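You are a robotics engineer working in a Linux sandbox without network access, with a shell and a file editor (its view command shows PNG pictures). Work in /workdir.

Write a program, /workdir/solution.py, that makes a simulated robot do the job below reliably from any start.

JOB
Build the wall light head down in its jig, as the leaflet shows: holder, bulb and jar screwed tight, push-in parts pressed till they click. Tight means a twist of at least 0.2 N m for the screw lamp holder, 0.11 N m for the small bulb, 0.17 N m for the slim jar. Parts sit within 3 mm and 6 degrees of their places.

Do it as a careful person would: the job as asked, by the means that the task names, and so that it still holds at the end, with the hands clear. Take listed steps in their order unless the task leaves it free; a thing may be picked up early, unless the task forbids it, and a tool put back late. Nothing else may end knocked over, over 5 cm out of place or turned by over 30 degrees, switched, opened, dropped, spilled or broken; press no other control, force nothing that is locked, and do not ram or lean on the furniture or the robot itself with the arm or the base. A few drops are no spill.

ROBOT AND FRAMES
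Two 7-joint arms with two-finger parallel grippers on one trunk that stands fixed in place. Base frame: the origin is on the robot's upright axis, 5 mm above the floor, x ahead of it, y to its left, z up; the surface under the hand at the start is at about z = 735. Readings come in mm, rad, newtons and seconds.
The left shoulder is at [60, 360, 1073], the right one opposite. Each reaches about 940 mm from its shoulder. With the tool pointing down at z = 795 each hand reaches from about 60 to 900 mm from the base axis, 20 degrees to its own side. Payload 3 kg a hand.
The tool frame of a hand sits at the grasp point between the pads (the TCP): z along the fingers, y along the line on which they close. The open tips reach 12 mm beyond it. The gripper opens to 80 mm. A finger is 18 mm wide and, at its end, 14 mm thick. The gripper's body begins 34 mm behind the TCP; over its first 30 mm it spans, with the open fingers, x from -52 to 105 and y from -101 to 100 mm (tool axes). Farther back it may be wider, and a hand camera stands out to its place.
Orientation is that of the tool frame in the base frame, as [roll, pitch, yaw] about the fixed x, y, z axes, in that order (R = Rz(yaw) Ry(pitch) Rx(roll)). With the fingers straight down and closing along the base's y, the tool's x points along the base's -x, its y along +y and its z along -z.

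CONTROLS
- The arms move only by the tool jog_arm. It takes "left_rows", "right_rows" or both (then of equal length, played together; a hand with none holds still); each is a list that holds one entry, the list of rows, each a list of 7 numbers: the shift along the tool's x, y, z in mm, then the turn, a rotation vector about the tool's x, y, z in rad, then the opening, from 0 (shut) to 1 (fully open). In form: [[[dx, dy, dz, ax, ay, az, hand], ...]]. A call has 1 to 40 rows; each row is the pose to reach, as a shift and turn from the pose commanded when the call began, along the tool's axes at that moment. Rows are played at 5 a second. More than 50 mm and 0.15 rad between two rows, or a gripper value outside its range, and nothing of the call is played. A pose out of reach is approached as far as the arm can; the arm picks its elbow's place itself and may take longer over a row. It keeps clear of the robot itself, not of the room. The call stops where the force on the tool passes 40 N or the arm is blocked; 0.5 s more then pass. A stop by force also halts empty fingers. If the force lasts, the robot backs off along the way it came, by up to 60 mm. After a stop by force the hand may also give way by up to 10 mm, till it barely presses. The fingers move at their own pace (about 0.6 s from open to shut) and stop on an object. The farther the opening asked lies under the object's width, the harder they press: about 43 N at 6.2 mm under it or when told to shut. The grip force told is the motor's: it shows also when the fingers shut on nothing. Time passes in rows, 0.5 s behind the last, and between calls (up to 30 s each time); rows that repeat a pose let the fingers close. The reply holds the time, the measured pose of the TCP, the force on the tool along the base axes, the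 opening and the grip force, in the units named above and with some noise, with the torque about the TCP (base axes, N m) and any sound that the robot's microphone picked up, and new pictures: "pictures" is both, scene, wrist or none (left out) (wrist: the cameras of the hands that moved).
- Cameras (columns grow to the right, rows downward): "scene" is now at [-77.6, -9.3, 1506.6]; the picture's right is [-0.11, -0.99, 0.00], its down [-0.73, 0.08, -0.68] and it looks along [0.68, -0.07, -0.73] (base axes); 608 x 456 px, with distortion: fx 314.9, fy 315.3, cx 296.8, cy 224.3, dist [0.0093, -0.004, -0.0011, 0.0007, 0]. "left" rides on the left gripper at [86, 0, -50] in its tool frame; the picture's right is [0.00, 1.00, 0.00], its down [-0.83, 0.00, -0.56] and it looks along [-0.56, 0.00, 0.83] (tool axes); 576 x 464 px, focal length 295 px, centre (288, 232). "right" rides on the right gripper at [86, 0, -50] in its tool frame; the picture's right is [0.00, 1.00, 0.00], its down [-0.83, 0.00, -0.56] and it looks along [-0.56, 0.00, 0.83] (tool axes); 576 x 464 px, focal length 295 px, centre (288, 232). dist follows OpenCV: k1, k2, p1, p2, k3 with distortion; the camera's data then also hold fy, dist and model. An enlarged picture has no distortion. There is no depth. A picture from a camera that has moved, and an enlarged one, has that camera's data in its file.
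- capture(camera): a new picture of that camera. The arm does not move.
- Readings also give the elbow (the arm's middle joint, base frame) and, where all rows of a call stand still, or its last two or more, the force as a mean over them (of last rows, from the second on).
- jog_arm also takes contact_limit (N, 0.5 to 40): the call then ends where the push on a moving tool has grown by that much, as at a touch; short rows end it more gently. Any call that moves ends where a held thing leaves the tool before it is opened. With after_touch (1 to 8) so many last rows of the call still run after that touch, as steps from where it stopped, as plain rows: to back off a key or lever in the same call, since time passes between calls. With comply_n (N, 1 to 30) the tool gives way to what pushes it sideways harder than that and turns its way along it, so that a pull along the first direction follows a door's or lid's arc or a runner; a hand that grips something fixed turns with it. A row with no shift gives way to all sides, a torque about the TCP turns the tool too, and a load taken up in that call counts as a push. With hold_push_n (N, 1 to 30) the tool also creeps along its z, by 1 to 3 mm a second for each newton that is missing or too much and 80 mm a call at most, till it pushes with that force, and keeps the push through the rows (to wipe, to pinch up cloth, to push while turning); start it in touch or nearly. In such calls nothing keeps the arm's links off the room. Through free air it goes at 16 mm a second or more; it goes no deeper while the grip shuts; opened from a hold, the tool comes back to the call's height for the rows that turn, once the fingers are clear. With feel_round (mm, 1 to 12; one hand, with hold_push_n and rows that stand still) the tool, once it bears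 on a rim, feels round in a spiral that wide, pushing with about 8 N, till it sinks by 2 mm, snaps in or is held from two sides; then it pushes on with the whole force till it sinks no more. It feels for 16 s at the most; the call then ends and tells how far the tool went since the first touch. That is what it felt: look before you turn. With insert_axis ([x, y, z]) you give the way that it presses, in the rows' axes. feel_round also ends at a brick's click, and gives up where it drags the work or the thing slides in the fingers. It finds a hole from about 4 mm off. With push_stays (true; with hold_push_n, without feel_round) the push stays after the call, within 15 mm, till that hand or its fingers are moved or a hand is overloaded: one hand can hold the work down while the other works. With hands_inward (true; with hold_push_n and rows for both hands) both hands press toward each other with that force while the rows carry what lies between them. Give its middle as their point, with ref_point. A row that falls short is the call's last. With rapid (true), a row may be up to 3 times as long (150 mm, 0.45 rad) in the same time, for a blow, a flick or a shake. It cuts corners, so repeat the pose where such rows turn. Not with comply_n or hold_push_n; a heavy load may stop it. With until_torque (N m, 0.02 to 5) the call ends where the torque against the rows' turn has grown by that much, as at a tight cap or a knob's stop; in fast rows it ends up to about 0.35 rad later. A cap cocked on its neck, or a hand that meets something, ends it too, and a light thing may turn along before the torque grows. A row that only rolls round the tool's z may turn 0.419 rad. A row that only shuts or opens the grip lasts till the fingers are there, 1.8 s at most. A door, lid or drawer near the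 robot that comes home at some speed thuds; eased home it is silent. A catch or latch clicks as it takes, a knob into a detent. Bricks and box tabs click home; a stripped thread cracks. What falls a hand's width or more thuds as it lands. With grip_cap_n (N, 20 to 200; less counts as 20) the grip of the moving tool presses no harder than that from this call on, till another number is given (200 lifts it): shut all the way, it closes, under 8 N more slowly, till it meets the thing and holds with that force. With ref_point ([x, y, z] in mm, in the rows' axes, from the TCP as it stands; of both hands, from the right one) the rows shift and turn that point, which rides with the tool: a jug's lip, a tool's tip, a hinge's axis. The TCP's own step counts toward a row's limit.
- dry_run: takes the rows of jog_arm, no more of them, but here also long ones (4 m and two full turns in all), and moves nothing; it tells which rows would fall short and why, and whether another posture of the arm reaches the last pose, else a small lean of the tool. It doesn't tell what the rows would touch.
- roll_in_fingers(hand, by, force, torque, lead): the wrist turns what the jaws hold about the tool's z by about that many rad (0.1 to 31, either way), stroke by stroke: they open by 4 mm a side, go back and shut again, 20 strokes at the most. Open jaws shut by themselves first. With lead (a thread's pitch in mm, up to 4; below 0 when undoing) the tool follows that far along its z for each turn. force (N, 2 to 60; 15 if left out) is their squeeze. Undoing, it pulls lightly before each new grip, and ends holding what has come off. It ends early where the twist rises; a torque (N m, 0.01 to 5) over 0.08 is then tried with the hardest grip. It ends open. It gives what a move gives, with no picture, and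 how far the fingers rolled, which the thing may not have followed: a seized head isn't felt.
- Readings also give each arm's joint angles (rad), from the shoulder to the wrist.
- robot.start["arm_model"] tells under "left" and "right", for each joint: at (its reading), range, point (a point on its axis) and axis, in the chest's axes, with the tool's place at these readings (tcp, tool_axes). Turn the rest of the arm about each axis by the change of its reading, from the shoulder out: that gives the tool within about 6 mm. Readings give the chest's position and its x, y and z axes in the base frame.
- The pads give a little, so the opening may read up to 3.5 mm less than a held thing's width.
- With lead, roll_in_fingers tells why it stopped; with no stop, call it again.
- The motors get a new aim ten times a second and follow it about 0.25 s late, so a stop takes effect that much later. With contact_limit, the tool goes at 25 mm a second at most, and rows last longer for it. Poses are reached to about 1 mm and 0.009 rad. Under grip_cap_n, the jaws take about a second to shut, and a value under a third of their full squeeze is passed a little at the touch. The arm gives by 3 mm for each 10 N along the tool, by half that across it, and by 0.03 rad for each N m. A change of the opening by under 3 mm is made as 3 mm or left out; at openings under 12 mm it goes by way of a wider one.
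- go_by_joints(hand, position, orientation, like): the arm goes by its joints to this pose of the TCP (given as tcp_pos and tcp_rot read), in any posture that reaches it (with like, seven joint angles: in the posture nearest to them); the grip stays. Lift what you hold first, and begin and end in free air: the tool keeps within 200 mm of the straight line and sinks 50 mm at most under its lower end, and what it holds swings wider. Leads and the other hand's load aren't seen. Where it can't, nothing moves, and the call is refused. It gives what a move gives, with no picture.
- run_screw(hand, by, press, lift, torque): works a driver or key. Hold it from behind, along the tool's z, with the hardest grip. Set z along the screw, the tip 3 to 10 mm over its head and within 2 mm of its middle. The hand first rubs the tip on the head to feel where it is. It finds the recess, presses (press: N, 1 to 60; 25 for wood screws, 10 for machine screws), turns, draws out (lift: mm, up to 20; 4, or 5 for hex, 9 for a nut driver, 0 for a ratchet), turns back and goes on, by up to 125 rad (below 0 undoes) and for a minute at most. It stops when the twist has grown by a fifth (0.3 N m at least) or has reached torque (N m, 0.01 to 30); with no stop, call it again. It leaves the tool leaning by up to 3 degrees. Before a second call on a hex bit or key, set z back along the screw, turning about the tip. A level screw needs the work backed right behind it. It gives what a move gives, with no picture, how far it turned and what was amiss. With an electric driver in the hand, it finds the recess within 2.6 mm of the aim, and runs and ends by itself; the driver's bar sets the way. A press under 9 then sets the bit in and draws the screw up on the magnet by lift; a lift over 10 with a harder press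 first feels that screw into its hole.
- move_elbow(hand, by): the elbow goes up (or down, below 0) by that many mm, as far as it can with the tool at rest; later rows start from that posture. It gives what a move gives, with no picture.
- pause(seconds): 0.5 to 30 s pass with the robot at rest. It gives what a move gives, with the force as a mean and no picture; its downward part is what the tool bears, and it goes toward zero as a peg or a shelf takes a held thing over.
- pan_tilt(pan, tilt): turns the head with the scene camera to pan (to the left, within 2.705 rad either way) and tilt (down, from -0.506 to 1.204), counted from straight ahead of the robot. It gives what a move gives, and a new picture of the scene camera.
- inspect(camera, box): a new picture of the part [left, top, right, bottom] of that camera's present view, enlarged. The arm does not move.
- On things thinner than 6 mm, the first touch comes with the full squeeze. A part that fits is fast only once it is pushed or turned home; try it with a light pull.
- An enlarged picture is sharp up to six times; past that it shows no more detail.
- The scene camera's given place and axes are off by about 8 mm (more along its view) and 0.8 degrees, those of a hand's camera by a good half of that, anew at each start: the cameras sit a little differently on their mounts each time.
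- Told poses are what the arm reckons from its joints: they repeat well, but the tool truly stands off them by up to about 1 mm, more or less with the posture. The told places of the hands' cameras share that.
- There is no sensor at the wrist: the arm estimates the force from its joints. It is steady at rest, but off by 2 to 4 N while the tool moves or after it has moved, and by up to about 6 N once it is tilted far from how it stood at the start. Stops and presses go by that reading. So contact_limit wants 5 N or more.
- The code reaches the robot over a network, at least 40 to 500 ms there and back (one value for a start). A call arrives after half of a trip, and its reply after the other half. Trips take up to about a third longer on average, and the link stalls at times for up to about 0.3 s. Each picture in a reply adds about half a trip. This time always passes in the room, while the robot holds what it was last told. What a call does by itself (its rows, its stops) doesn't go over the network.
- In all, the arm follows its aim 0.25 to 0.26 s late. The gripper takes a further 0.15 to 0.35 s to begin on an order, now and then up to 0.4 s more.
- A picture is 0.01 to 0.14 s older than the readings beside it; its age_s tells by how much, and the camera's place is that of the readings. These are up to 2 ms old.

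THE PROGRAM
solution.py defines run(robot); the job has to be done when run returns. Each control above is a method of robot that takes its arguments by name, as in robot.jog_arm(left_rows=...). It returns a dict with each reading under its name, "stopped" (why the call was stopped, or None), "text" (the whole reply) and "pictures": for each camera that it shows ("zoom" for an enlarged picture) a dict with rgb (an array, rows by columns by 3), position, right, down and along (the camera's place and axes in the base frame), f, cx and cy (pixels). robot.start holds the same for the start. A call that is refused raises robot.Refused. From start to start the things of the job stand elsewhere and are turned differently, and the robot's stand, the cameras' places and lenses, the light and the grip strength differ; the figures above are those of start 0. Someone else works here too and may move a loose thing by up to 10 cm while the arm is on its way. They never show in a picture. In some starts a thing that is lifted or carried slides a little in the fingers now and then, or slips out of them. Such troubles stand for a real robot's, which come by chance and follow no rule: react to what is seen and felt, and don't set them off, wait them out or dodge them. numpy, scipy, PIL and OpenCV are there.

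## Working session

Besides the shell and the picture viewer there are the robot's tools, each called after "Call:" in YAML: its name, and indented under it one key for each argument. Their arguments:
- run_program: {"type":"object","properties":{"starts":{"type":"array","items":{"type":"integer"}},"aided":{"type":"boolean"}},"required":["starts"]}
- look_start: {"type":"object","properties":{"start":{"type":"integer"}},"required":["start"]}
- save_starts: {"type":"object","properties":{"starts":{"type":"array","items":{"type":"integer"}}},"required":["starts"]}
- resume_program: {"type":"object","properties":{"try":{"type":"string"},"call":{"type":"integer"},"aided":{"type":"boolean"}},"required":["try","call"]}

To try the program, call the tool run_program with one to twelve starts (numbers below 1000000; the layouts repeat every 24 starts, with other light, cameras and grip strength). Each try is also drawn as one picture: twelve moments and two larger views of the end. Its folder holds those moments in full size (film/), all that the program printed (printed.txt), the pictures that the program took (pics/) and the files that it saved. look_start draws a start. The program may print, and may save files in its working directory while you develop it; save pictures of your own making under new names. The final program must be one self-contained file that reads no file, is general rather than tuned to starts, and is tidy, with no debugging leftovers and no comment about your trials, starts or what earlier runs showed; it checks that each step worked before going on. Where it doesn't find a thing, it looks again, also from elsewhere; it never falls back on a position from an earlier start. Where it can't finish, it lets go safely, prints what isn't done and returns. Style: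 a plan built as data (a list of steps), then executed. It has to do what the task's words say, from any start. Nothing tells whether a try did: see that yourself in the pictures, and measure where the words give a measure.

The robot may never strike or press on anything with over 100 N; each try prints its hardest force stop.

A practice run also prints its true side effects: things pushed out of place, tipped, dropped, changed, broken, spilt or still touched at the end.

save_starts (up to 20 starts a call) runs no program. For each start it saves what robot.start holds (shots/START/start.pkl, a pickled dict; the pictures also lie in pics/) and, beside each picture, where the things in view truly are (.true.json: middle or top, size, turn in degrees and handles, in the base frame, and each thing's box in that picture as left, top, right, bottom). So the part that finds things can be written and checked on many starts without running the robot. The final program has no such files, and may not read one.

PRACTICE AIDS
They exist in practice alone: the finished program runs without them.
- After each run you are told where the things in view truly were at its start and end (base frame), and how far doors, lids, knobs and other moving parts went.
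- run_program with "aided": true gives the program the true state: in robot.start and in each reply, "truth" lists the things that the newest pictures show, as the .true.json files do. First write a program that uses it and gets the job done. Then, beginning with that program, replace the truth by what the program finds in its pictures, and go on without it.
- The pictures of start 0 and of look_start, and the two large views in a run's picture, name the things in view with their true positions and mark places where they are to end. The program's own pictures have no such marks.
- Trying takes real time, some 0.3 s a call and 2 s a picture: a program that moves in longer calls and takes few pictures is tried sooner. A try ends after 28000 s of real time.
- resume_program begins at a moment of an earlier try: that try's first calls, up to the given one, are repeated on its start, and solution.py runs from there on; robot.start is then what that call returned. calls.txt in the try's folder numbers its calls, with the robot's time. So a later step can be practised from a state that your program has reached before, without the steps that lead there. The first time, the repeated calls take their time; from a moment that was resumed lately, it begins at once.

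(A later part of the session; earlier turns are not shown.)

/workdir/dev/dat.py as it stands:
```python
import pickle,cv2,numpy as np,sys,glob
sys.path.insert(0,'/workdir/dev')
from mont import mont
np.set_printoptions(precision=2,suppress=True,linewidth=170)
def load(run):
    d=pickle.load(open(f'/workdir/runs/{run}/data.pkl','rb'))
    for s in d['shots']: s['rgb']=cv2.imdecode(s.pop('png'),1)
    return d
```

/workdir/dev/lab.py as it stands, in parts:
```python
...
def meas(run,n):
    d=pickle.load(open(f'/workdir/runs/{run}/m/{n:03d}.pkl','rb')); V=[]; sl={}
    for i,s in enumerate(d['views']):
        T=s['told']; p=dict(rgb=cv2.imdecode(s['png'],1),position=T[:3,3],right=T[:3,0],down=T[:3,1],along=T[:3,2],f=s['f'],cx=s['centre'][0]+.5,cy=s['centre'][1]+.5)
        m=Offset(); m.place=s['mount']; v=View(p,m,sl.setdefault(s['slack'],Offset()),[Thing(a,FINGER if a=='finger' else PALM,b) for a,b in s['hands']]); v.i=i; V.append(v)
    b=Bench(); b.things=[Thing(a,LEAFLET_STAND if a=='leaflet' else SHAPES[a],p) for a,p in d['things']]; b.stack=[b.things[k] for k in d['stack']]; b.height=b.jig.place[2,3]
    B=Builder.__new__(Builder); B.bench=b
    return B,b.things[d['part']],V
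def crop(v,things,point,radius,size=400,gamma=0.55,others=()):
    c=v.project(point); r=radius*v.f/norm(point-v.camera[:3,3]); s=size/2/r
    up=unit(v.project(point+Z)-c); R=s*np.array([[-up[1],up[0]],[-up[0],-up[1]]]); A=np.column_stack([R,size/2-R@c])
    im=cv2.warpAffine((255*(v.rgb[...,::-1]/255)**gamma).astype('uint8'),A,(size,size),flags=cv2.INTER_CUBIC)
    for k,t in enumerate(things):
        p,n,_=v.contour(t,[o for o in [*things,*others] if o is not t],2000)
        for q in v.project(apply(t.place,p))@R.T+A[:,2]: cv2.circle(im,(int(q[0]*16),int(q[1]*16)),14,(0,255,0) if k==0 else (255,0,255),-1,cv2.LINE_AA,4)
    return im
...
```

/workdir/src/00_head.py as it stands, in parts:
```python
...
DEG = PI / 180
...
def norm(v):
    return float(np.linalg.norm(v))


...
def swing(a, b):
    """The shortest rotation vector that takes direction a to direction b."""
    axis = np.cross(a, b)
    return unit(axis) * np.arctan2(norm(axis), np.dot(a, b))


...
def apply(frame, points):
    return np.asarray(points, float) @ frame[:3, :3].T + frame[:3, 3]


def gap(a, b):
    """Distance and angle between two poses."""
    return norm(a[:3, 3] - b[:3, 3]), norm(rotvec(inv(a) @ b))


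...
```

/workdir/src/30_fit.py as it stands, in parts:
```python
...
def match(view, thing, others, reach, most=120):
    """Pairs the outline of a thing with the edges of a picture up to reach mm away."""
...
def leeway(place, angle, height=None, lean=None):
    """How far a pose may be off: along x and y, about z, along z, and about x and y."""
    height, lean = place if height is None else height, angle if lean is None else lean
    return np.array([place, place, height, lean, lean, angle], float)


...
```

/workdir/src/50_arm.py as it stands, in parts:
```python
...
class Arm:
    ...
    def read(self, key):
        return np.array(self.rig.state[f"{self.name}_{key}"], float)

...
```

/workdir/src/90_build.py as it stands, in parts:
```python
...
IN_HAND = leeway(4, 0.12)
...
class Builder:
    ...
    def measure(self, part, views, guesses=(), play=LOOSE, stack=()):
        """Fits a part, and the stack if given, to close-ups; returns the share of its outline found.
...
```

```bash
cd /workdir && ./lg 027_start98 8 | grep -v ' pick -> ' | cut -c1-200 | head -50; echo; ./lg 027_start100 9 | grep -v ' pick -> ' | cut -c1-200 | head -120; ./tr 027_start100
```

```text
692 ===== step 8 connector t=997 cpu=316
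706 m049 connector 3 share 0.75 moved [ 0.3 1.3 -0.1] 2.8deg
709 m050 connector 1 share 0.88 moved [-0.7 -1.2 0.1] 0.6deg
713 grip right 0 -> 19.10 28.30
714 hand_over -> (5.11 right <524.0 240.0 856.9|45.4 22.7 -114.7> G(w20 t-16 z41))
714 pass_on (5.11 right <524.0 240.0 856.9|45.4 22.7 -114.7> G(w20 t-16 z41))
723 m051 connector 2 share 0.72 moved [ 1.1 0.6 -0.1] 3.0deg
728 m052 connector 3 share 0.77 moved [ 0.6 -0.3 0.4] 0.8deg
732 grip left 0 -> 18.90 27.70
733 grip right 28 -> 28.30 0.10
734 insert (2.71 left <593.1 -156.7 880.0|14.9 5.6 -69.8> 0.00) connector
743 # jog_arm left {} {'left hand out of reach, approached as far as the arm can': 'row 3 (row 3: the arm is stretched; short by 9.0 mm and 0.07 rad)'} F [-0.3 -0.3 0.1] w 18.90
743 TROUBLE insert the left hand fell short: None
743 insert (4.89 left <593.0 -157.0 879.6|14.9 5.6 -69.8> 0.00) connector
745 # jog_arm left {} {'left hand out of reach, approached as far as the arm can': 'row 1 (row 1: the arm is stretched; short by 9.0 mm and 0.052 rad)'} F [ 0. 1.2 -0.1] w 18.90
745 TROUBLE insert the left hand fell short: None
745 insert (6.89 left <593.0 -157.0 879.6|14.9 5.6 -69.8> 0.00) connector
753 m053 connector 4 share 0.68 moved [-0.1 0.5 -0.7] 0.2deg
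758 m054 connector 4 share 0.75 moved [ 0.4 -0.2 0.5] 0.0deg
758 lower connector left 0.00
761 probed <-0.5 -0.0 1.3|0.1 0.0 0.1>
761 press connector left
762 # jog_arm left {'contact_limit': 15} touch {'heard': 'snap'} F [-0.9 1.3 0.6] w 18.90
763 grip left 24 -> 23.90 0.00
764 # jog_arm left {} {'left hand out of reach, approached as far as the arm can': 'row 4 (row 4: the arm is stretched; short by 11.0 mm and 0.0 rad)'} F [-0.7 1.5 -1.2] w 23.90
772 m055 connector 4 share 0.65 moved [-0.9 1.9 0.2] 0.6deg
772 verify 0.00 <0.5 -0.0 0.1|-0.2 -0.7 -0.8>
772 ===== step 9 connector t=1110 cpu=334
777 UNTWIST left [ 89.1 365. 1398.1] [-0.1 -0.2 -0. 2.3 -0. 1.2 -0.1] None
786 m056 connector 3 share 0.77 moved [0.4 1.2 0.4] 0.5deg
790 m057 connector 1 share 0.85 moved [-0.8 0.7 0.3] 0.4deg
793 grip right 0 -> 33.40 27.70
794 hand_over -> (inf None None None)
794 put_away connector right
794 put_down -> (6.87 right <526.4 213.8 770.4|-0.2 0.0 -89.8> None)
794 lay_down (6.87 right <526.4 213.8 770.4|-0.2 0.0 -89.8> None)
799 grip right 44 -> 44.40 0.10
817 m058 connector 3 share 0.75 moved [-0.3 0.2 -1.3] 0.2deg
821 m059 connector 1 share 0.76 moved [-0.6 -0.2 0.7] 0.6deg
824 grip left 0 -> 19.10 28.00
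825 hand_over -> (4.37 left <583.4 240.0 857.4|-50.2 21.2 118.6> G(w20 t-8 z40))
825 pass_on (4.37 left <583.4 240.0 857.4|-50.2 21.2 118.6> G(w20 t-8 z40))
834 m060 connector 2 share 0.63 moved [-0.2 -0.8 0.2] 1.3deg
837 m061 connector 3 share 0.80 moved [ 0.2 -1.1 0.6] 1.7deg
840 grip right 0 -> 18.90 28.00
841 grip left 28 -> 28.30 0.10
842 insert (2.28 right <563.3 -166.4 879.6|7.4 3.0 -69.3> 8.10) connector
854 m062 connector 4 share 0.78 moved [-0.3 -0.4 0.6] 0.6deg
859 m063 connector 4 share 0.73 moved [0.3 0.3 0.2] 0.2deg
859 lower connector right 8.10

644 ===== step 9 connector t=1116 cpu=259
656 m052 connector 3 share 0.77 moved [1. 1.7 0. ] 0.6deg
659 WOULD MEET left <273.1 -279.7 796.6|0.7 -16.3 -86.6>
660 WOULD MEET left <273.1 -279.7 796.6|0.7 -16.3 -86.6>
660 TROUBLE take there is no free way for the left hand
669 m053 connector 3 share 0.76 moved [ 0. -0.2 0.2] 0.0deg
676 m054 connector 1 share 0.83 moved [-0.9 0.5 0.9] 1.1deg
682 grip left 0 -> 19.40 40.30
683 hand_over -> (5.22 left <582.4 240.0 847.4|-53.2 0.0 -89.5> G(w20 t-16 z41))
683 pass_on (5.22 left <582.4 240.0 847.4|-53.2 0.0 -89.5> G(w20 t-16 z41))
691 m055 connector 2 share 0.71 moved [-0.9 0.3 -1.1] 0.8deg
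691 hand_over -> (5.23 left <582.4 240.0 847.4|-53.3 0.0 -87.2> G(w20 t-16 z41))
691 pass_on (5.23 left <582.4 240.0 847.4|-53.3 0.0 -87.2> G(w20 t-16 z41))
697 m056 connector 2 share 0.77 moved [ 0.1 -0.3 0.7] 0.5deg
700 m057 connector 3 share 0.80 moved [-0.3 -0.9 -0.6] 2.6deg
705 grip right 0 -> 18.60 40.20
706 grip left 28 -> 28.30 0.10
707 insert (2.87 right <484.5 -100.0 869.7|8.9 -13.9 -148.4> 8.52) connector
717 m058 connector 4 share 0.69 moved [-0.1 0.4 -0.6] 1.1deg
722 m059 connector 4 share 0.73 moved [ 0.2 -0.2 0.1] 0.3deg
722 lower connector right 8.52
725 probed <-0.2 0.7 7.7|0.2 -0.1 -0.2>
726 grip right 24 -> 23.60 0.00
735 m060 connector 4 share 0.60 moved [0.9 0.2 0.9] 1.7deg
735 verify 0.00 <-0.4 0.1 0.8|-0.0 -1.5 -0.4>
735 finishing -> (0.48 right <486.8 -100.2 877.8|3.6 -5.5 -148.4> G(w0 t-8 z47))
735 press_home (0.48 right <486.8 -100.2 877.8|3.6 -5.5 -148.4> G(w0 t-8 z47)) connector
736 grip right 0 -> 0.00 31.10
742 # jog_arm right {'contact_limit': 7} touch F [-0.2 -2. 3.1] w 0.00
742 press connector right
743 # jog_arm right {'contact_limit': 15} touch F [ 0.3 -1.6 3.4] w 0.00
744 # jog_arm right {'contact_limit': 24} touch {'heard': 'snap'} F [ 0.3 -2.8 3.5] w 0.00
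754 m061 connector 4 share 0.60 moved [ 0.7 0.9 -0.6] 1.4deg
754 verify 0.00 <-0.3 -0.1 -0.5|-0.2 -1.4 -0.0>
754 ===== step 10 cover t=1292 cpu=279
767 m062 cover 3 share 0.73 moved [1.2 1.4 0. ] 0.4deg
770 m063 cover 1 share 0.79 moved [-1.2 -0.7 0.5] 0.5deg
773 grip right 0 -> 17.80 39.90
774 insert (0.39 right <484.6 -101.1 885.7|4.9 -15.1 16.5> 0.00) cover
784 m064 cover 4 share 0.74 moved [-0.3 0.8 0.1] 0.3deg
789 m065 cover 4 share 0.71 moved [ 0.3 -0. 0.2] 0.3deg
794 m066 cover 4 share 0.68 moved [-0.4 -0.3 -0.4] 0.1deg
794 lower cover right 0.00
796 # jog_arm right {'contact_limit': 7} touch F [ 0.3 -2.3 0.6] w 17.80
796 probed <-0.3 -0.1 5.8|-0.1 -0.0 0.2>
797 # jog_arm right {'contact_limit': 9} touch F [-0.7 -2.3 0.8] w 17.80
797 probed <-0.1 -0.1 5.7|-0.0 0.4 0.0>
799 # jog_arm right {'contact_limit': 7} touch F [ 0.1 -1.9 1.7] w 17.80
799 probed <1.2 -0.4 1.3|0.1 -0.4 0.0>
799 press cover right
800 # jog_arm right {'contact_limit': 15} touch {'heard': 'snap'} F [ 0. -2.2 1.2] w 17.80
801 grip right 22.80 -> 22.80 0.10
811 m067 cover 4 share 0.77 moved [-1. -0.1 0.2] 0.6deg
811 verify 0.00 <0.1 -0.4 0.0|-0.1 -0.2 -0.3>
811 ===== step 11 grommet t=1382 cpu=290
823 m068 grommet 3 share 0.59 moved [0.8 1.1 0. ] 2.3deg
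827 m069 grommet 1 share 0.73 moved [-0.5 0.8 0.2] 3.0deg
830 # jog_arm right {'contact_limit': 7} touch F [-1. -1.8 0.3] w 27.00
832 grip right 0 -> 0.00 30.70
833 grip right 26.58 -> 27.00 0.10
834 TROUBLE take the fingers did not close on the grommet as they should
843 m070 grommet 3 share 0.08 moved [-1.6 -2.4 1.9] 169.9deg
843 look_round grommet grommet
887 m071 grommet 3 share 0.69 moved [-0.6 -0.3 -0.5] 2.9deg
894 m072 grommet 1 share 0.61 moved [1.3 0.1 0.7] 0.2deg
900 grip left 0 -> 9.30 40.00
901 hand_over -> (2.76 left <462.5 240.0 847.4|-42.4 23.4 112.5> G(w18 t-24 z26))
901 pass_on (2.76 left <462.5 240.0 847.4|-42.4 23.4 112.5> G(w18 t-24 z26))
912 m073 grommet 2 share 0.71 moved [1.5 0.2 3.8] 1.9deg
912 hand_over -> (2.75 left <462.5 240.0 847.4|-41.6 23.7 113.0> G(w18 t-24 z26))
912 pass_on (2.75 left <462.5 240.0 847.4|-41.6 23.7 113.0> G(w18 t-24 z26))
918 m074 grommet 2 share 0.71 moved [ 0.4 0.1 -0. ] 0.8deg
921 m075 grommet 3 share 0.69 moved [ 0. -0.2 -0.5] 3.2deg
924 grip right 0 -> 16.50 40.40
925 grip left 19.60 -> 19.50 0.00
926 insert (0.30 right <483.5 -100.6 898.8|-4.9 -23.3 166.9> 0.00) grommet
935 m076 grommet 4 share 0.67 moved [0.4 0.4 0.3] 1.3deg
940 m077 grommet 4 share 0.67 moved [-0.4 -0.5 0.2] 0.2deg
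940 lower grommet right 0.00
945 # jog_arm right {'contact_limit': 7} touch F [-0.5 -1.7 2. ] w 16.50
945 probed <-0.4 0.3 7.6|-0.2 0.0 -0.0>
946 # jog_arm right {'contact_limit': 9} touch F [-0.8 -2.5 3.2] w 16.50
946 probed <-0.7 0.4 1.0|0.4 -0.2 -0.0>
946 press grommet right
947 # jog_arm right {'contact_limit': 15} touch {'heard': 'snap'} F [-0.6 -2. 2.1] w 16.50
948 grip right 22 -> 22.50 0.00
958 m078 grommet 4 share 0.79 moved [ 0.5 1. -0. ] 3.4deg
958 verify 0.00 <1.0 -0.7 -0.3|-2.0 -2.4 0.0>
958 ===== step 12 plate t=1651 cpu=344
970 m079 plate 3 share 0.85 moved [ 0.8 1.3 -0.7] 0.2deg
974 m080 plate 1 share 0.59 moved [-0.4 -0.1 0.2] 0.4deg
978 grip right 0 -> 3.50 39.90
979 insert (0.54 right <477.6 -134.6 902.5|7.0 4.1 120.9> 0.00) plate
988 m081 plate 4 share 0.62 moved [-0.3 -0.9 0.6] 0.8deg
993 m082 plate 4 share 0.66 moved [ 0. 0. -0.1] 0.1deg
998 m083 plate 4 share 0.66 moved [-0.3 -0.9 -0.5] 0.3deg
998 lower plate right 0.00
1000 # jog_arm right {'contact_limit': 7} touch F [-0.2 -1. 1.3] w 3.50
1000 probed <0.7 0.5 38.8|0.1 -0.3 0.0>
1001 # jog_arm right {'contact_limit': 9} touch F [ 0.1 -1.2 1.2] w 3.50
1001 probed <0.6 0.4 38.8|0.1 -0.3 0.0>
1006 # jog_arm right {'contact_limit': 7} touch F [ 0.6 -1.6 -0.2] w 3.50
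1006 probed <1.4 -0.8 38.3|-0.2 0.0 -0.0>
1007 probed <0.8 0.5 -1.4|0.1 0.2 -0.0>
1008 grip right 7 -> 7.00 0.00
1017 m084 plate 4 share 0.78 moved [ 0.7 0.1 -0.3] 0.7deg
1017 verify 0.00 <0.4 0.4 -0.2|0.3 0.4 0.1>
1017 ===== step 13 pin t=1736 cpu=350
1029 m085 pin 3 share 0.81 moved [1.1 1.2 1. ] 0.7deg
1036 m086 pin 1 share 0.86 moved [ 0.1 -0. 0.1] 0.5deg
1042 grip left 0 -> 4.70 39.80
1043 hand_over -> (2.07 left <463.1 240.0 847.3|-46.2 22.4 115.1> G(w14 t-0 z32))
1043 pass_on (2.07 left <463.1 240.0 847.3|-46.2 22.4 115.1> G(w14 t-0 z32))
1053 m087 pin 2 share 0.84 moved [ 0.3 -0.7 0.1] 1.6deg
1056 m088 pin 3 share 0.90 moved [-0.7 -0. -0.2] 1.1deg
1060 grip right 0 -> 12.80 40.00
1061 grip left 14 -> 14.70 0.20
1062 insert (0.85 right <493.0 -134.7 892.7|0.0 -0.8 -149.2> 1.03) pin
1072 m089 pin 4 share 0.70 moved [-0.2 -0.9 0.5] 0.2deg
1077 m090 pin 4 share 0.71 moved [-0.1 -0.7 0.1] 1.6deg
start100 9conn WOULD MEET x2, take:there is no free way for left hand, press_home | 10cove probe x3 | 11grom take:fingers did not close on grommet as they should, probe x2 | 12plat probe x4 | 13pin probe x2, press_home | 14bulb WOULD MEET | 16coll press_home
```

```bash
cd /workdir && python3 -c "
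import cv2,numpy as np
ims=[cv2.imread(f'runs/027_start100/m/{k:03d}.jpg') for k in (68,69,70,71)]
ims=[np.hstack(ims[:2])]+ims[2:]
w=max(i.shape[1] for i in ims)
im=np.vstack([cv2.copyMakeBorder(i,0,0,0,w-i.shape[1],0) for i in ims]); s=1500/im.shape[1]
cv2.imwrite('v/a.png',cv2.resize(im,None,fx=s,fy=s,interpolation=cv2.INTER_AREA))"; awk '$1>=823 && $1<=888' runs/027_start100/log.txt | grep -v watch | cut -c1-200; grep 'find grommet' runs/027_start100/log.txt
```

```text
 823     m068 grommet 3 share 0.59 moved [0.8 1.1 0. ] 2.3deg
 823   pick -> (24.93 left <354.0 -386.7 761.0|5.4 -32.8 9.4> (G(w18 t-58 z18) 23.00 <0.0 0.0 0.0|0.0 0.0 0.0>))
 823   pick -> (13.31 right <373.4 -381.1 764.4|-14.5 -4.1 34.4> (G(w11.6 t-90 z-3) 26.58 <0.0 0.0 0.0|0.0 0.0 -25.8>))
 823   pick_up (13.31 right <373.4 -381.1 764.4|-14.5 -4.1 34.4> (G(w11.6 t-90 z-3) 26.58 <0.0 0.0 0.0|0.0 0.0 -25.8>)) grommet
 823    take right grommet G(w11.6 t-90 z-3) 26.58 <0.0 0.0 0.0|0.0 0.0 -25.8>
 827     m069 grommet 1 share 0.73 moved [-0.5  0.8  0.2] 3.0deg
 828       res [0.1 0.5 0.1] [-0.6  4.8 -3.4]
 829       res [-0.  -0.4 -0.3] [-0.6  4.8 -5.4]
 830      # jog_arm right {'contact_limit': 7} touch  F [-1.  -1.8  0.3] w 27.00
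 830     probe -> 1.77
 832     grip right 0 -> 0.00 30.70
 833     grip right 26.58 -> 27.00 0.10
 834     TROUBLE take the fingers did not close on the grommet as they should
 834  advance grommet 13
 834   locate grommet <function Builder.advance.<locals>.<lambda> at 0x7ffb30a3fba0>
 834    study grommet
 843     m070 grommet 3 share 0.08 moved [-1.6 -2.4  1.9] 169.9deg
 843    look_round grommet grommet
 851     ELBOW right [-103.9 -418.9 1349.2] [ 0.2 -0.8 -0.3  2.9 -0.2  1.2  0.1] None
 851     # move_elbow right {'hand': 'right', 'by': 100}  {'right hand out of reach, approached as far as the arm can': 'row 1'} F [0.4 1.4 1. ] w 79.50
 858     ELBOW right [ -98.  -413.  1354.2] [ 0.2 -0.8 -0.3  2.9 -0.5  1.1 -1. ] None
 858     # move_elbow right {'hand': 'right', 'by': 100}  {'right hand out of reach, approached as far as the arm can': 'row 1'} F [ 0.6 -1.1  0. ] w 79.50
 865     ELBOW right [ -76.1 -364.  1370. ] [-0.  -0.7 -0.1  2.9 -0.3  0.7 -2.3] None
 865     # move_elbow right {'hand': 'right', 'by': 100}  {'right hand out of reach, approached as far as the arm can': 'row 1'} F [-1.  -1.   0.3] w 79.50
 872     ELBOW right [ -95.1 -334.  1358.9] [-0.1 -0.8  0.1  2.9  0.3  1.1  1. ] None
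 872     # move_elbow right {'hand': 'right', 'by': 100}  {'right hand out of reach, approached as far as the arm can': 'row 1'} F [ 0.8 -1.6 -0.7] w 79.50
 877     find grommet 0.63 <362.6 -397.8 756.3|-32.2 80.9 -68.5>
 877    study grommet
 879      ELBOW right [ -71.1 -284.  1362.2] [-0.3 -0.7  0.3  2.9  0.5  0.8  2. ] None
 879      # move_elbow right {'hand': 'right', 'by': 100}  {'right hand out of reach, approached as far as the arm can': 'row 1'} F [-0.7 -1.5  0.5] w 79.50
 887     m071 grommet 3 share 0.69 moved [-0.6 -0.3 -0.5] 2.9deg
 887   pick -> (18.85 right <345.6 -404.6 761.1|11.9 -29.2 22.1> (G(w18 t-58 z18) 23.00 <0.0 0.0 0.0|0.0 0.0 0.0>))
 887   pick -> (14.87 left <359.1 -397.0 762.6|-0.5 -34.6 0.8> (G(w11.6 t-58 z2) 35.58 <0.0 0.0 0.0|0.0 0.0 25.8>))
 887   pick_up (14.87 left <359.1 -397.0 762.6|-0.5 -34.6 0.8> (G(w11.6 t-58 z2) 35.58 <0.0 0.0 0.0|0.0 0.0 25.8>)) grommet
 887    take left grommet G(w11.6 t-58 z2) 35.58 <0.0 0.0 0.0|0.0 0.0 25.8>
 128  find grommet 0.56 <370.7 -384.5 755.3|-17.5 87.9 -78.8>
 877     find grommet 0.63 <362.6 -397.8 756.3|-32.2 80.9 -68.5>
```

View /workdir/v/a.png

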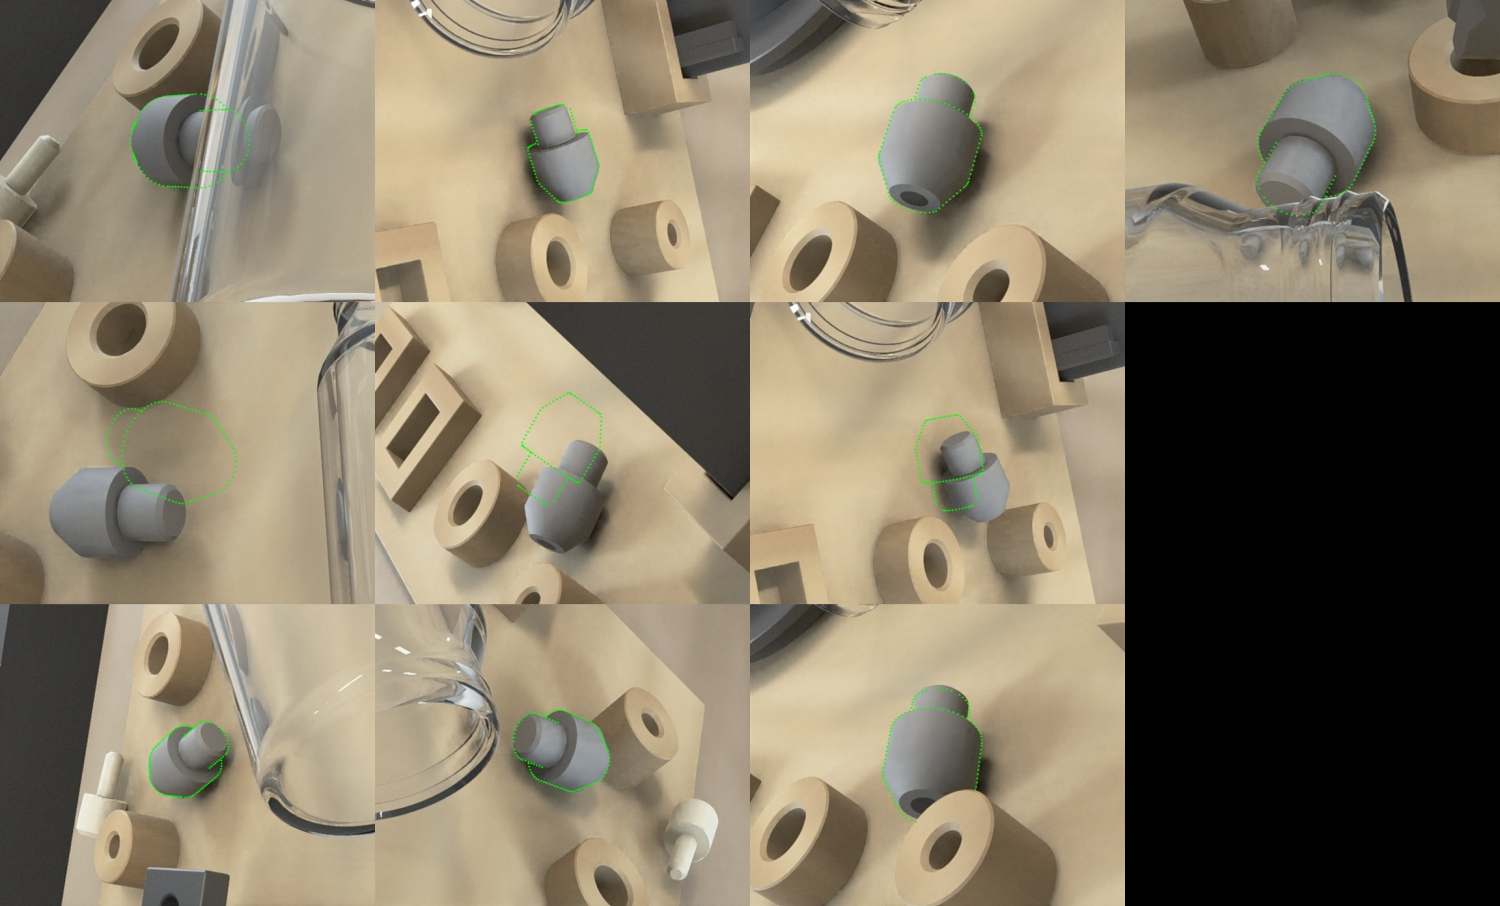

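```bash
cd /workdir && cat > dev/h2.py <<'E'
exec(open('/workdir/dev/lab.py').read())
k=int(sys.argv[1]); todo=[]
for f in sorted(glob.glob('runs/027*/log.txt')):
    rn=f.split('/')[1]; on=False; n=0
    for l in open(f):
        if re.match(r' *\d+ +line_up ',l): on=True
        if re.match(r' *\d+ +insert ',l): n=0
        if re.match(r' *\d+ +(lower|is_home|advance|TROUBLE) ',l): on=False
        m=re.search(r' m(\d+) (\w+) (\d+) share ([\d.]+) moved .* ([\d.]+)deg',l)
        if m and on:
            n+=1; todo.append((rn,int(m[1]),n,float(m[5])))
R=[]
for rn,m,n,deg in todo[k::2]:
    out=[]
    for play in (IN_HAND,leeway(2,0.015)):
        B,p,V=meas(rn,m); p0=p.place; s=B.measure(p,V,[],play)
        out.append((s,p.place))
    (a,pa),(b,pb)=out
    R.append((rn,m,p.name,n,a,b,norm(swing(pa[:3,2],pb[:3,2]))/DEG,norm((pa-pb)[:2,3])))
pickle.dump(R,open(f'/tmp/h{k}.pkl','wb'))
E
time (python3 dev/h2.py 0 & python3 dev/h2.py 1; wait); python3 -c "
import pickle,numpy as np
R=pickle.load(open('/tmp/h0.pkl','rb'))+pickle.load(open('/tmp/h1.pkl','rb'))
for n in dict.fromkeys(r[2] for r in R):
    A=np.array([r[4:] for r in R if r[2]==n]); t=A[:,0]<=1.05*A[:,1]
    print(n,len(A),'tight',t.sum(),'dtilt',np.percentile(A[t,2],[50,90,100]).round(1),'dfoot',np.percentile(A[t,3],[50,90,100]).round(2))
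"
```

```text
hood 16 tight 16 dtilt [0. 0. 0.] dfoot [0. 0. 0.]
disc 32 tight 32 dtilt [0.  0.  0.1] dfoot [0.01 0.22 0.23]
spacer 16 tight 16 dtilt [0.1 0.1 0.1] dfoot [0.19 0.29 0.34]
lid 16 tight 16 dtilt [0.  0.2 0.2] dfoot [0.06 0.33 0.52]
holder 16 tight 16 dtilt [0.  0.1 0.1] dfoot [0.07 0.18 0.2 ]
sleeve 16 tight 16 dtilt [0.  0.1 0.1] dfoot [0.05 0.09 0.1 ]
pipe 24 tight 24 dtilt [0. 0. 0.] dfoot [0.   0.   0.01]
connector 43 tight 36 dtilt [0.  5.  9.5] dfoot [0.01 2.25 3.59]
cover 24 tight 24 dtilt [0.  0.  0.1] dfoot [0.   0.01 0.04]
grommet 19 tight 14 dtilt [0.9 7.7 9. ] dfoot [0.58 1.73 2.  ]
plate 24 tight 24 dtilt [0. 0. 0.] dfoot [0.   0.03 0.07]
pin 18 tight 18 dtilt [0.2 1.2 3.8] dfoot [0.05 0.43 0.76]
bulb 16 tight 16 dtilt [0.  0.1 0.2] dfoot [0.01 0.1  0.12]
jar 30 tight 27 dtilt [0.2 1.  1.9] dfoot [0.16 0.6  2.38]
collar 16 tight 16 dtilt [0.  0.1 0.1] dfoot [0.04 0.12 0.18]
real	0m41.301s
user	1m20.290s
sys	0m0.306s
```

```bash
cd /workdir && cat > dev/h3.py <<'E'
exec(open('/workdir/dev/lab.py').read())
rows=[]
for rn,m in (('027_start97',71),('027_start98',77),('027_start98',78),('027_start101',55)):
    row=[]
    for play in (IN_HAND,leeway(2,0.015)):
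        B,p,V=meas(rn,m); p0=p.place; s=B.measure(p,V,[],play); print(rn,m,round(s,2),round(gap(p0,p.place)[1]/DEG,1))
        row+=[crop(v,[p],apply(p0,p.shape.middle),22,400) for v in V[::2]]
    rows.append(np.hstack(row))
cv2.imwrite('v/a.png',np.vstack(rows))
E
python3 dev/h3.py
```

```text
027_start97 71 0.67 11.2
027_start97 71 0.63 0.7
027_start98 77 0.64 6.1
027_start98 77 0.63 0.9
027_start98 78 0.71 8.9
027_start98 78 0.62 0.4
027_start101 55 0.7 7.4
027_start101 55 0.75 1.5
```

View /workdir/v/a.png

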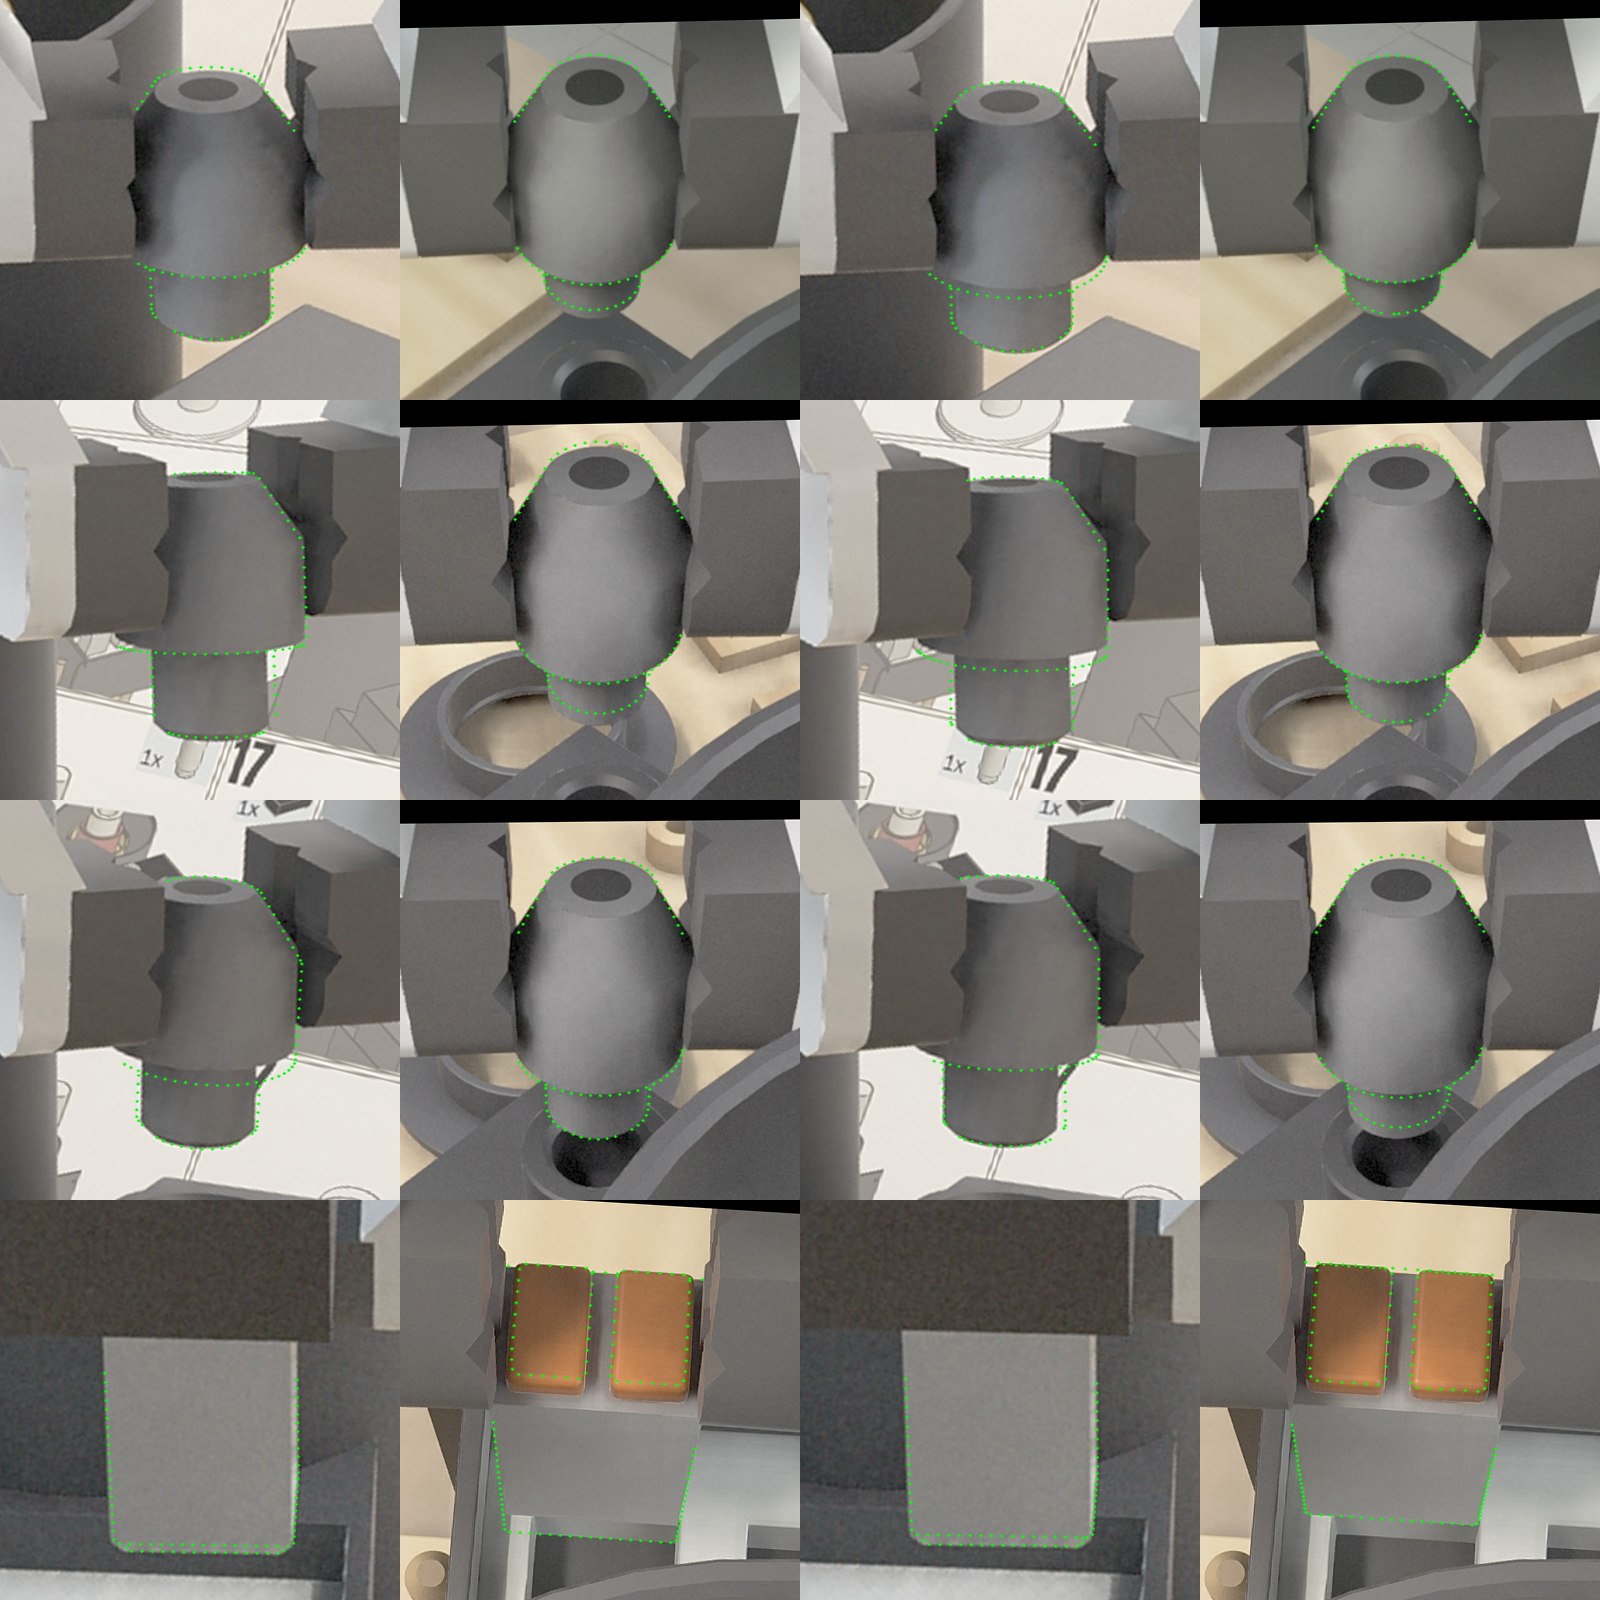

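```bash
cd /workdir && cat src/10_shape.py
```

```text
# ---------------------------------------------------------------- solid models

WOOD, WHITE, GREY, BLACK, RED, BRASS, ORANGE, STEEL, GLASS = range(9)

Block = namedtuple("Block", "colour x y z")
Lathe = namedtuple("Lathe", "colour profile at", defaults=[(0, 0)])
Mark = namedtuple("Mark", "r z facing at", defaults=[(0, 1), (0, 0)])  # facing is the normal: outward and upward


def tube(colour, inner, outer, low, high, at=(0, 0)):
    return Lathe(colour, [(inner, low), (outer, low), (outer, high), (inner, high)], at)


def fence(colour, x, y, z, wall):
    """Four walls round the opening x by y."""
    wide = (x[0] - wall, x[1] + wall)
    return [Block(colour, wide, (y[0] - wall, y[0]), z), Block(colour, wide, (y[1], y[1] + wall), z),
            Block(colour, (wide[0], x[0]), y, z), Block(colour, (x[1], wide[1]), y, z)]


def both_sides(colour, x, y, z):
    return [Block(colour, x, y, z), Block(colour, x, (-y[1], -y[0]), z)]


def bounds(solid):
    if isinstance(solid, Block):
        return np.array(solid[1:], float)
    r, z = np.transpose(solid.profile)
    return np.vstack([np.add.outer(solid.at, (-r.max(), r.max())), (z.min(), z.max())])


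def spread(low, high, step, least=1):
    count = max(least, int(round(abs(high - low) / step)))
    return low + (high - low) * (np.arange(count) + 0.5) / count


def sample(count, most):
    """Up to most indices, scattered evenly over count."""
    return np.arange(count) if count <= most else (np.arange(most) * 0.618034 % 1 * count).astype(int)


def columns(*parts):
    count = max(len(np.atleast_2d(part)) for part in parts)
    return np.hstack([np.broadcast_to(part, (count, np.shape(part)[-1])) for part in parts])


class Shape:
    """A union of blocks and of solids of revolution (profiles of (r, z), counter-clockwise).

    marks are circles that show on the surface: seams, and the mouths of holes. middle is that of the shape's bounds,
    centre that of its surface, and core that of its largest solid.
    """

    def __init__(self, *solids, marks=(), step=2.0):
        self.step = step
        blocks = [solid for solid in solids if isinstance(solid, Block)]
        self.lathes = [solid for solid in solids if isinstance(solid, Lathe)]
        self.boxes = np.reshape([bounds(block) for block in blocks], (-1, 3, 2))
        self.cones = np.array([(*lathe.at, *a, *b, lathe.colour) for lathe in self.lathes
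                               for a, b in zip(lathe.profile, np.roll(lathe.profile, -1, axis=0))
                               if a[0] + b[0] > 0], float).reshape(-1, 7)
        self.colours = np.array([block.colour for block in blocks] + list(self.cones[:, 6]), int)
        edges = np.vstack([edge for box in self.boxes for edge in self.box_edges(box)]
                          + [edge for lathe in self.lathes for edge in self.rims(lathe)])
        first, second, both = (self.distance(edges[:, :3] + a * edges[:, 6:9] + b * edges[:, 9:]) > 0
                               for a, b in ((0.05, -0.04), (-0.04, 0.05), (0.05, 0.05)))
        free = np.where(both, first & second, first | second)
        self.edges = np.vstack([edges[free]] + [self.circle(at, r, z, facing, np.negative(facing))
                                                for r, z, facing, at in marks])
        self.low, self.high = edges[:, :3].min(axis=0), edges[:, :3].max(axis=0)
        self.middle = (self.low + self.high) / 2
        self.radius = np.linalg.norm(edges[:, :3] - self.middle, axis=1).max()
        skin = np.vstack(list(self.faces(1.6 * step)))
        self.skin = skin[self.distance(skin[:, :3] + 0.1 * skin[:, 3:6]) > 0]
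        self.points = np.vstack([self.skin[:, :3], self.edges[::2, :3]])
        self.centre = self.skin[:, :3].mean(axis=0)
        self.core = max(map(bounds, solids), key=lambda box: np.ptp(box, axis=1).prod()).mean(axis=1)
        self.colour = np.bincount(self.skin[:, 6].astype(int)).argmax()
        self.round, self.known_looks = not blocks, {}

    def box_edges(self, box):
        for k, i, j in itertools.product(range(3), (0, 1), (0, 1)):
            along, first, second = np.roll(np.eye(3), -k, axis=0)
            corner = first * box[(k + 1) % 3, i] + second * box[(k + 2) % 3, j]
            points = corner + np.outer(spread(*box[k], self.step), along)
            yield columns(points, along, first * (2 * i - 1), second * (2 * j - 1))

    def circle(self, at, r, z, first, second, step=None):
        angles = spread(0, 2 * PI, (step or self.step) / r, 8)
        out = np.outer(np.cos(angles), X) + np.outer(np.sin(angles), Y)
        return columns(r * out + (*at, z), np.cross(Z, out),
                       first[0] * out + first[1] * Z, second[0] * out + second[1] * Z)

    def rims(self, lathe):
        profile = np.array(lathe.profile, float)
        normals = unit(np.roll(profile, -1, axis=0) - profile)[:, ::-1] * (1, -1)
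        for (r, z), before, after in zip(profile, np.roll(normals, 1, axis=0), normals):
            if r > 0 and before[0] * after[1] > before[1] * after[0]:
                yield self.circle(lathe.at, r, z, before, after)

    def faces(self, step):
        """Points of the surface, with normal and colour."""
        for (box, colour), k, i in itertools.product(zip(self.boxes, self.colours), range(3), (0, 1)):
            ticks = [[box[k, i]] if n == k else spread(*box[n], step) for n in range(3)]
            yield columns(list(itertools.product(*ticks)), np.eye(3)[k] * (2 * i - 1), [colour])
        for x, y, r0, z0, r1, z1, colour in self.cones:
            normal = unit((z1 - z0, r0 - r1))
            for share in spread(0, 1, step / np.hypot(r1 - r0, z1 - z0)):
                ring = self.circle((x, y), r0 + share * (r1 - r0), z0 + share * (z1 - z0), normal, normal, step)
                yield columns(ring[:, :3], ring[:, 6:9], [colour])

    def outline(self, eye):
        """Points where the surface turns away from the eye, with tangent and outward direction."""
        sight = eye - self.edges[:, :3]
        edges = self.edges[(sight * self.edges[:, 6:9]).sum(axis=1) * (sight * self.edges[:, 9:]).sum(axis=1) < 0]
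        found = [np.hstack([edges[:, :6], edges[:, 6:9] + 0.99 * edges[:, 9:]])]
        for x, y, r0, z0, r1, z1, _ in self.cones[self.cones[:, 5] > self.cones[:, 3] + 1.2]:
            cos = (r0 + (eye[2] - z0) * (r1 - r0) / (z1 - z0)) / max(np.hypot(eye[0] - x, eye[1] - y), 1e-6)
            if abs(cos) < 1:
                shares = spread(0, 1, self.step / np.hypot(r1 - r0, z1 - z0))
                for angle in np.arctan2(eye[1] - y, eye[0] - x) + np.arccos(cos) * np.array([1, -1]):
                    out = np.array([np.cos(angle), np.sin(angle), 0])
                    run = (r1 - r0) * out + (z1 - z0) * Z
                    side = np.empty((len(shares), 9))
                    side[:, :3] = r0 * out + (x, y, z0) + np.outer(shares, run)
                    side[:, 3:6], side[:, 6:] = run / norm(run), out
                    found.append(side)
        found = np.vstack(found)
        return found[:, :3], found[:, 3:6], unit(found[:, 6:])

    def showing(self, eye, points, outward):
        """Which outline points the shape itself does not hide, and which have one colour on both sides."""
        depth, colour = self.hit(eye, np.vstack([points + 0.15 * outward, points - 0.3 * outward]) - eye)
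        beside, (behind, own) = depth[:len(points)], colour.reshape(2, -1)
        return beside > 0.997, np.isfinite(beside) & (behind == own)

    def looks(self, eye):
        """A sample of what shows from about that side: outline points, their tangents, skin points, their colours."""
        key = tuple(np.round(6 * unit(eye - self.middle)))
        if key not in self.known_looks:
            eye = self.middle + 400 * unit(np.add(key, 0.01))
            points, tangents, outward = self.outline(eye)
            skin = self.skin[(unit(eye - self.skin[:, :3]) * self.skin[:, 3:6]).sum(axis=1) > 0.3]
            rim, face = sample(len(points), 200), sample(len(skin), 100)
            shown, faint = self.showing(eye, points[rim], outward[rim])
            rim = rim[shown & ~faint]
            face = face[self.hit(eye, skin[face, :3] - eye)[0] > 0.998]
            rim, face = rim[sample(len(rim), 56)], face[sample(len(face), 32)]
            self.known_looks[key] = points[rim], tangents[rim], skin[face, :3], skin[face, 6].astype(int)
        return self.known_looks[key]

    def hit(self, eye, rays):
        """Where each ray first meets the shape, in lengths of the ray, and the colour there."""
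        depths = []
        with np.errstate(divide="ignore", invalid="ignore"):
            if len(self.boxes):
                near, far = -np.inf, np.inf
                for k in range(3):
                    a, b = (np.outer(1 / rays[:, k], self.boxes[:, k, i] - eye[k]) for i in (0, 1))
                    near, far = np.maximum(near, np.minimum(a, b)), np.minimum(far, np.maximum(a, b))
                depths.append(np.where((near < far) & (near > 0), near, np.inf))
            if len(self.cones):
                x, y, r0, z0, r1, z1, _ = self.cones.T
                rise = np.where(z1 == z0, 0.01, z1 - z0)
                slope = (r1 - r0) / rise
                ox, oy, r = eye[0] - x, eye[1] - y, r0 + slope * (eye[2] - z0)
                dx, dy, dz = rays.T[:, :, None]
                a = dx * dx + dy * dy - (slope * dz) ** 2
                b = ox * dx + oy * dy - r * slope * dz
                root = np.sqrt(b * b - a * (ox * ox + oy * oy - r * r))
                both = np.stack([-b - root, root - b]) / a
                share = (eye[2] - z0 + both * dz) / rise
                depths.append(np.where((share >= 0) & (share <= 1) & (both > 0), both, np.inf).min(axis=0))
        depths = np.hstack(depths)
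        return depths.min(axis=1), self.colours[depths.argmin(axis=1)]

    def distance(self, points):
        """Distance of points from the surface, negative inside."""
        least = np.full(len(points), np.inf)
        for box in self.boxes:
            over = np.maximum(box[:, 0] - points, points - box[:, 1])
            outside = np.maximum(over, 0)
            least = np.minimum(least, np.sqrt(np.einsum("ij,ij->i", outside, outside))
                               + np.minimum(over.max(axis=1), 0))
        for lathe in self.lathes:
            start = np.array(lathe.profile, float)
            dr, dz = (np.roll(start, -1, axis=0) - start).T
            r = np.hypot(points[:, 0] - lathe.at[0], points[:, 1] - lathe.at[1])[:, None] - start[:, 0]
            z = points[:, 2:] - start[:, 1]
            share = np.clip((r * dr + z * dz) / (dr * dr + dz * dz), 0, 1)
            away = np.hypot(r - share * dr, z - share * dz)[:, 2 * start[:, 0] + dr > 0].min(axis=1)
            crossings = ((z >= 0) != np.roll(z >= 0, -1, axis=1)) & ((z * dr - r * dz) * dz > 0)
            least = np.minimum(least, np.where(crossings.sum(axis=1) % 2, -away, away))
        return least


class Thing:
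    """A shape with a place."""

    def __init__(self, name, shape, place):
        self.name, self.shape, self.place = name, shape, place

    @property
    def middle(self):
        return apply(self.place, self.shape.middle)

    def at(self, place):
        return Thing(self.name, self.shape, place)

    def distance(self, points, far):
        """The least distance of points from the thing, or far if it is more than that."""
        points = apply(inv(self.place), points)
        near = ((points > self.shape.low - far) & (points < self.shape.high + far)).all(axis=1)
        return min(far, self.shape.distance(points[near]).min()) if near.any() else far


def room_between(things, others, far):
    """The least distance between two sets of things, or far if it is more than that."""
    balls = [np.reshape([(*thing.middle, thing.shape.radius) for thing in each], (-1, 4)) for each in (things, others)]
    apart = np.linalg.norm(balls[0][:, None, :3] - balls[1][:, :3], axis=2) - balls[0][:, 3:] - balls[1][:, 3]
    for i, j in np.argwhere(apart < far):
        for a, b in ((things[i], others[j]), (others[j], things[i])) if far > -3 else ():
            far = min(far, a.distance(apply(b.place, b.shape.points), max(far, 0)))
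    return far


def in_sight(eye, points, things):
    """Which points no thing hides from the eye."""
    rays = points - eye
    length = np.linalg.norm(rays, axis=1)
    free = np.ones(len(points), bool)
    for thing in things:
        middle = thing.middle - eye
        along = np.clip(rays @ middle / length, 0, length)
        near = free & (middle @ middle - 2 * along * (rays @ middle) / length + along ** 2 < thing.shape.radius ** 2)
        if near.any() and thing.shape.colour != GLASS:
            depth = thing.shape.hit(apply(inv(thing.place), eye), rays[near] @ thing.place[:3, :3])[0]
            free[near] = (1 - depth) * length[near] < 1.2
    return free
```

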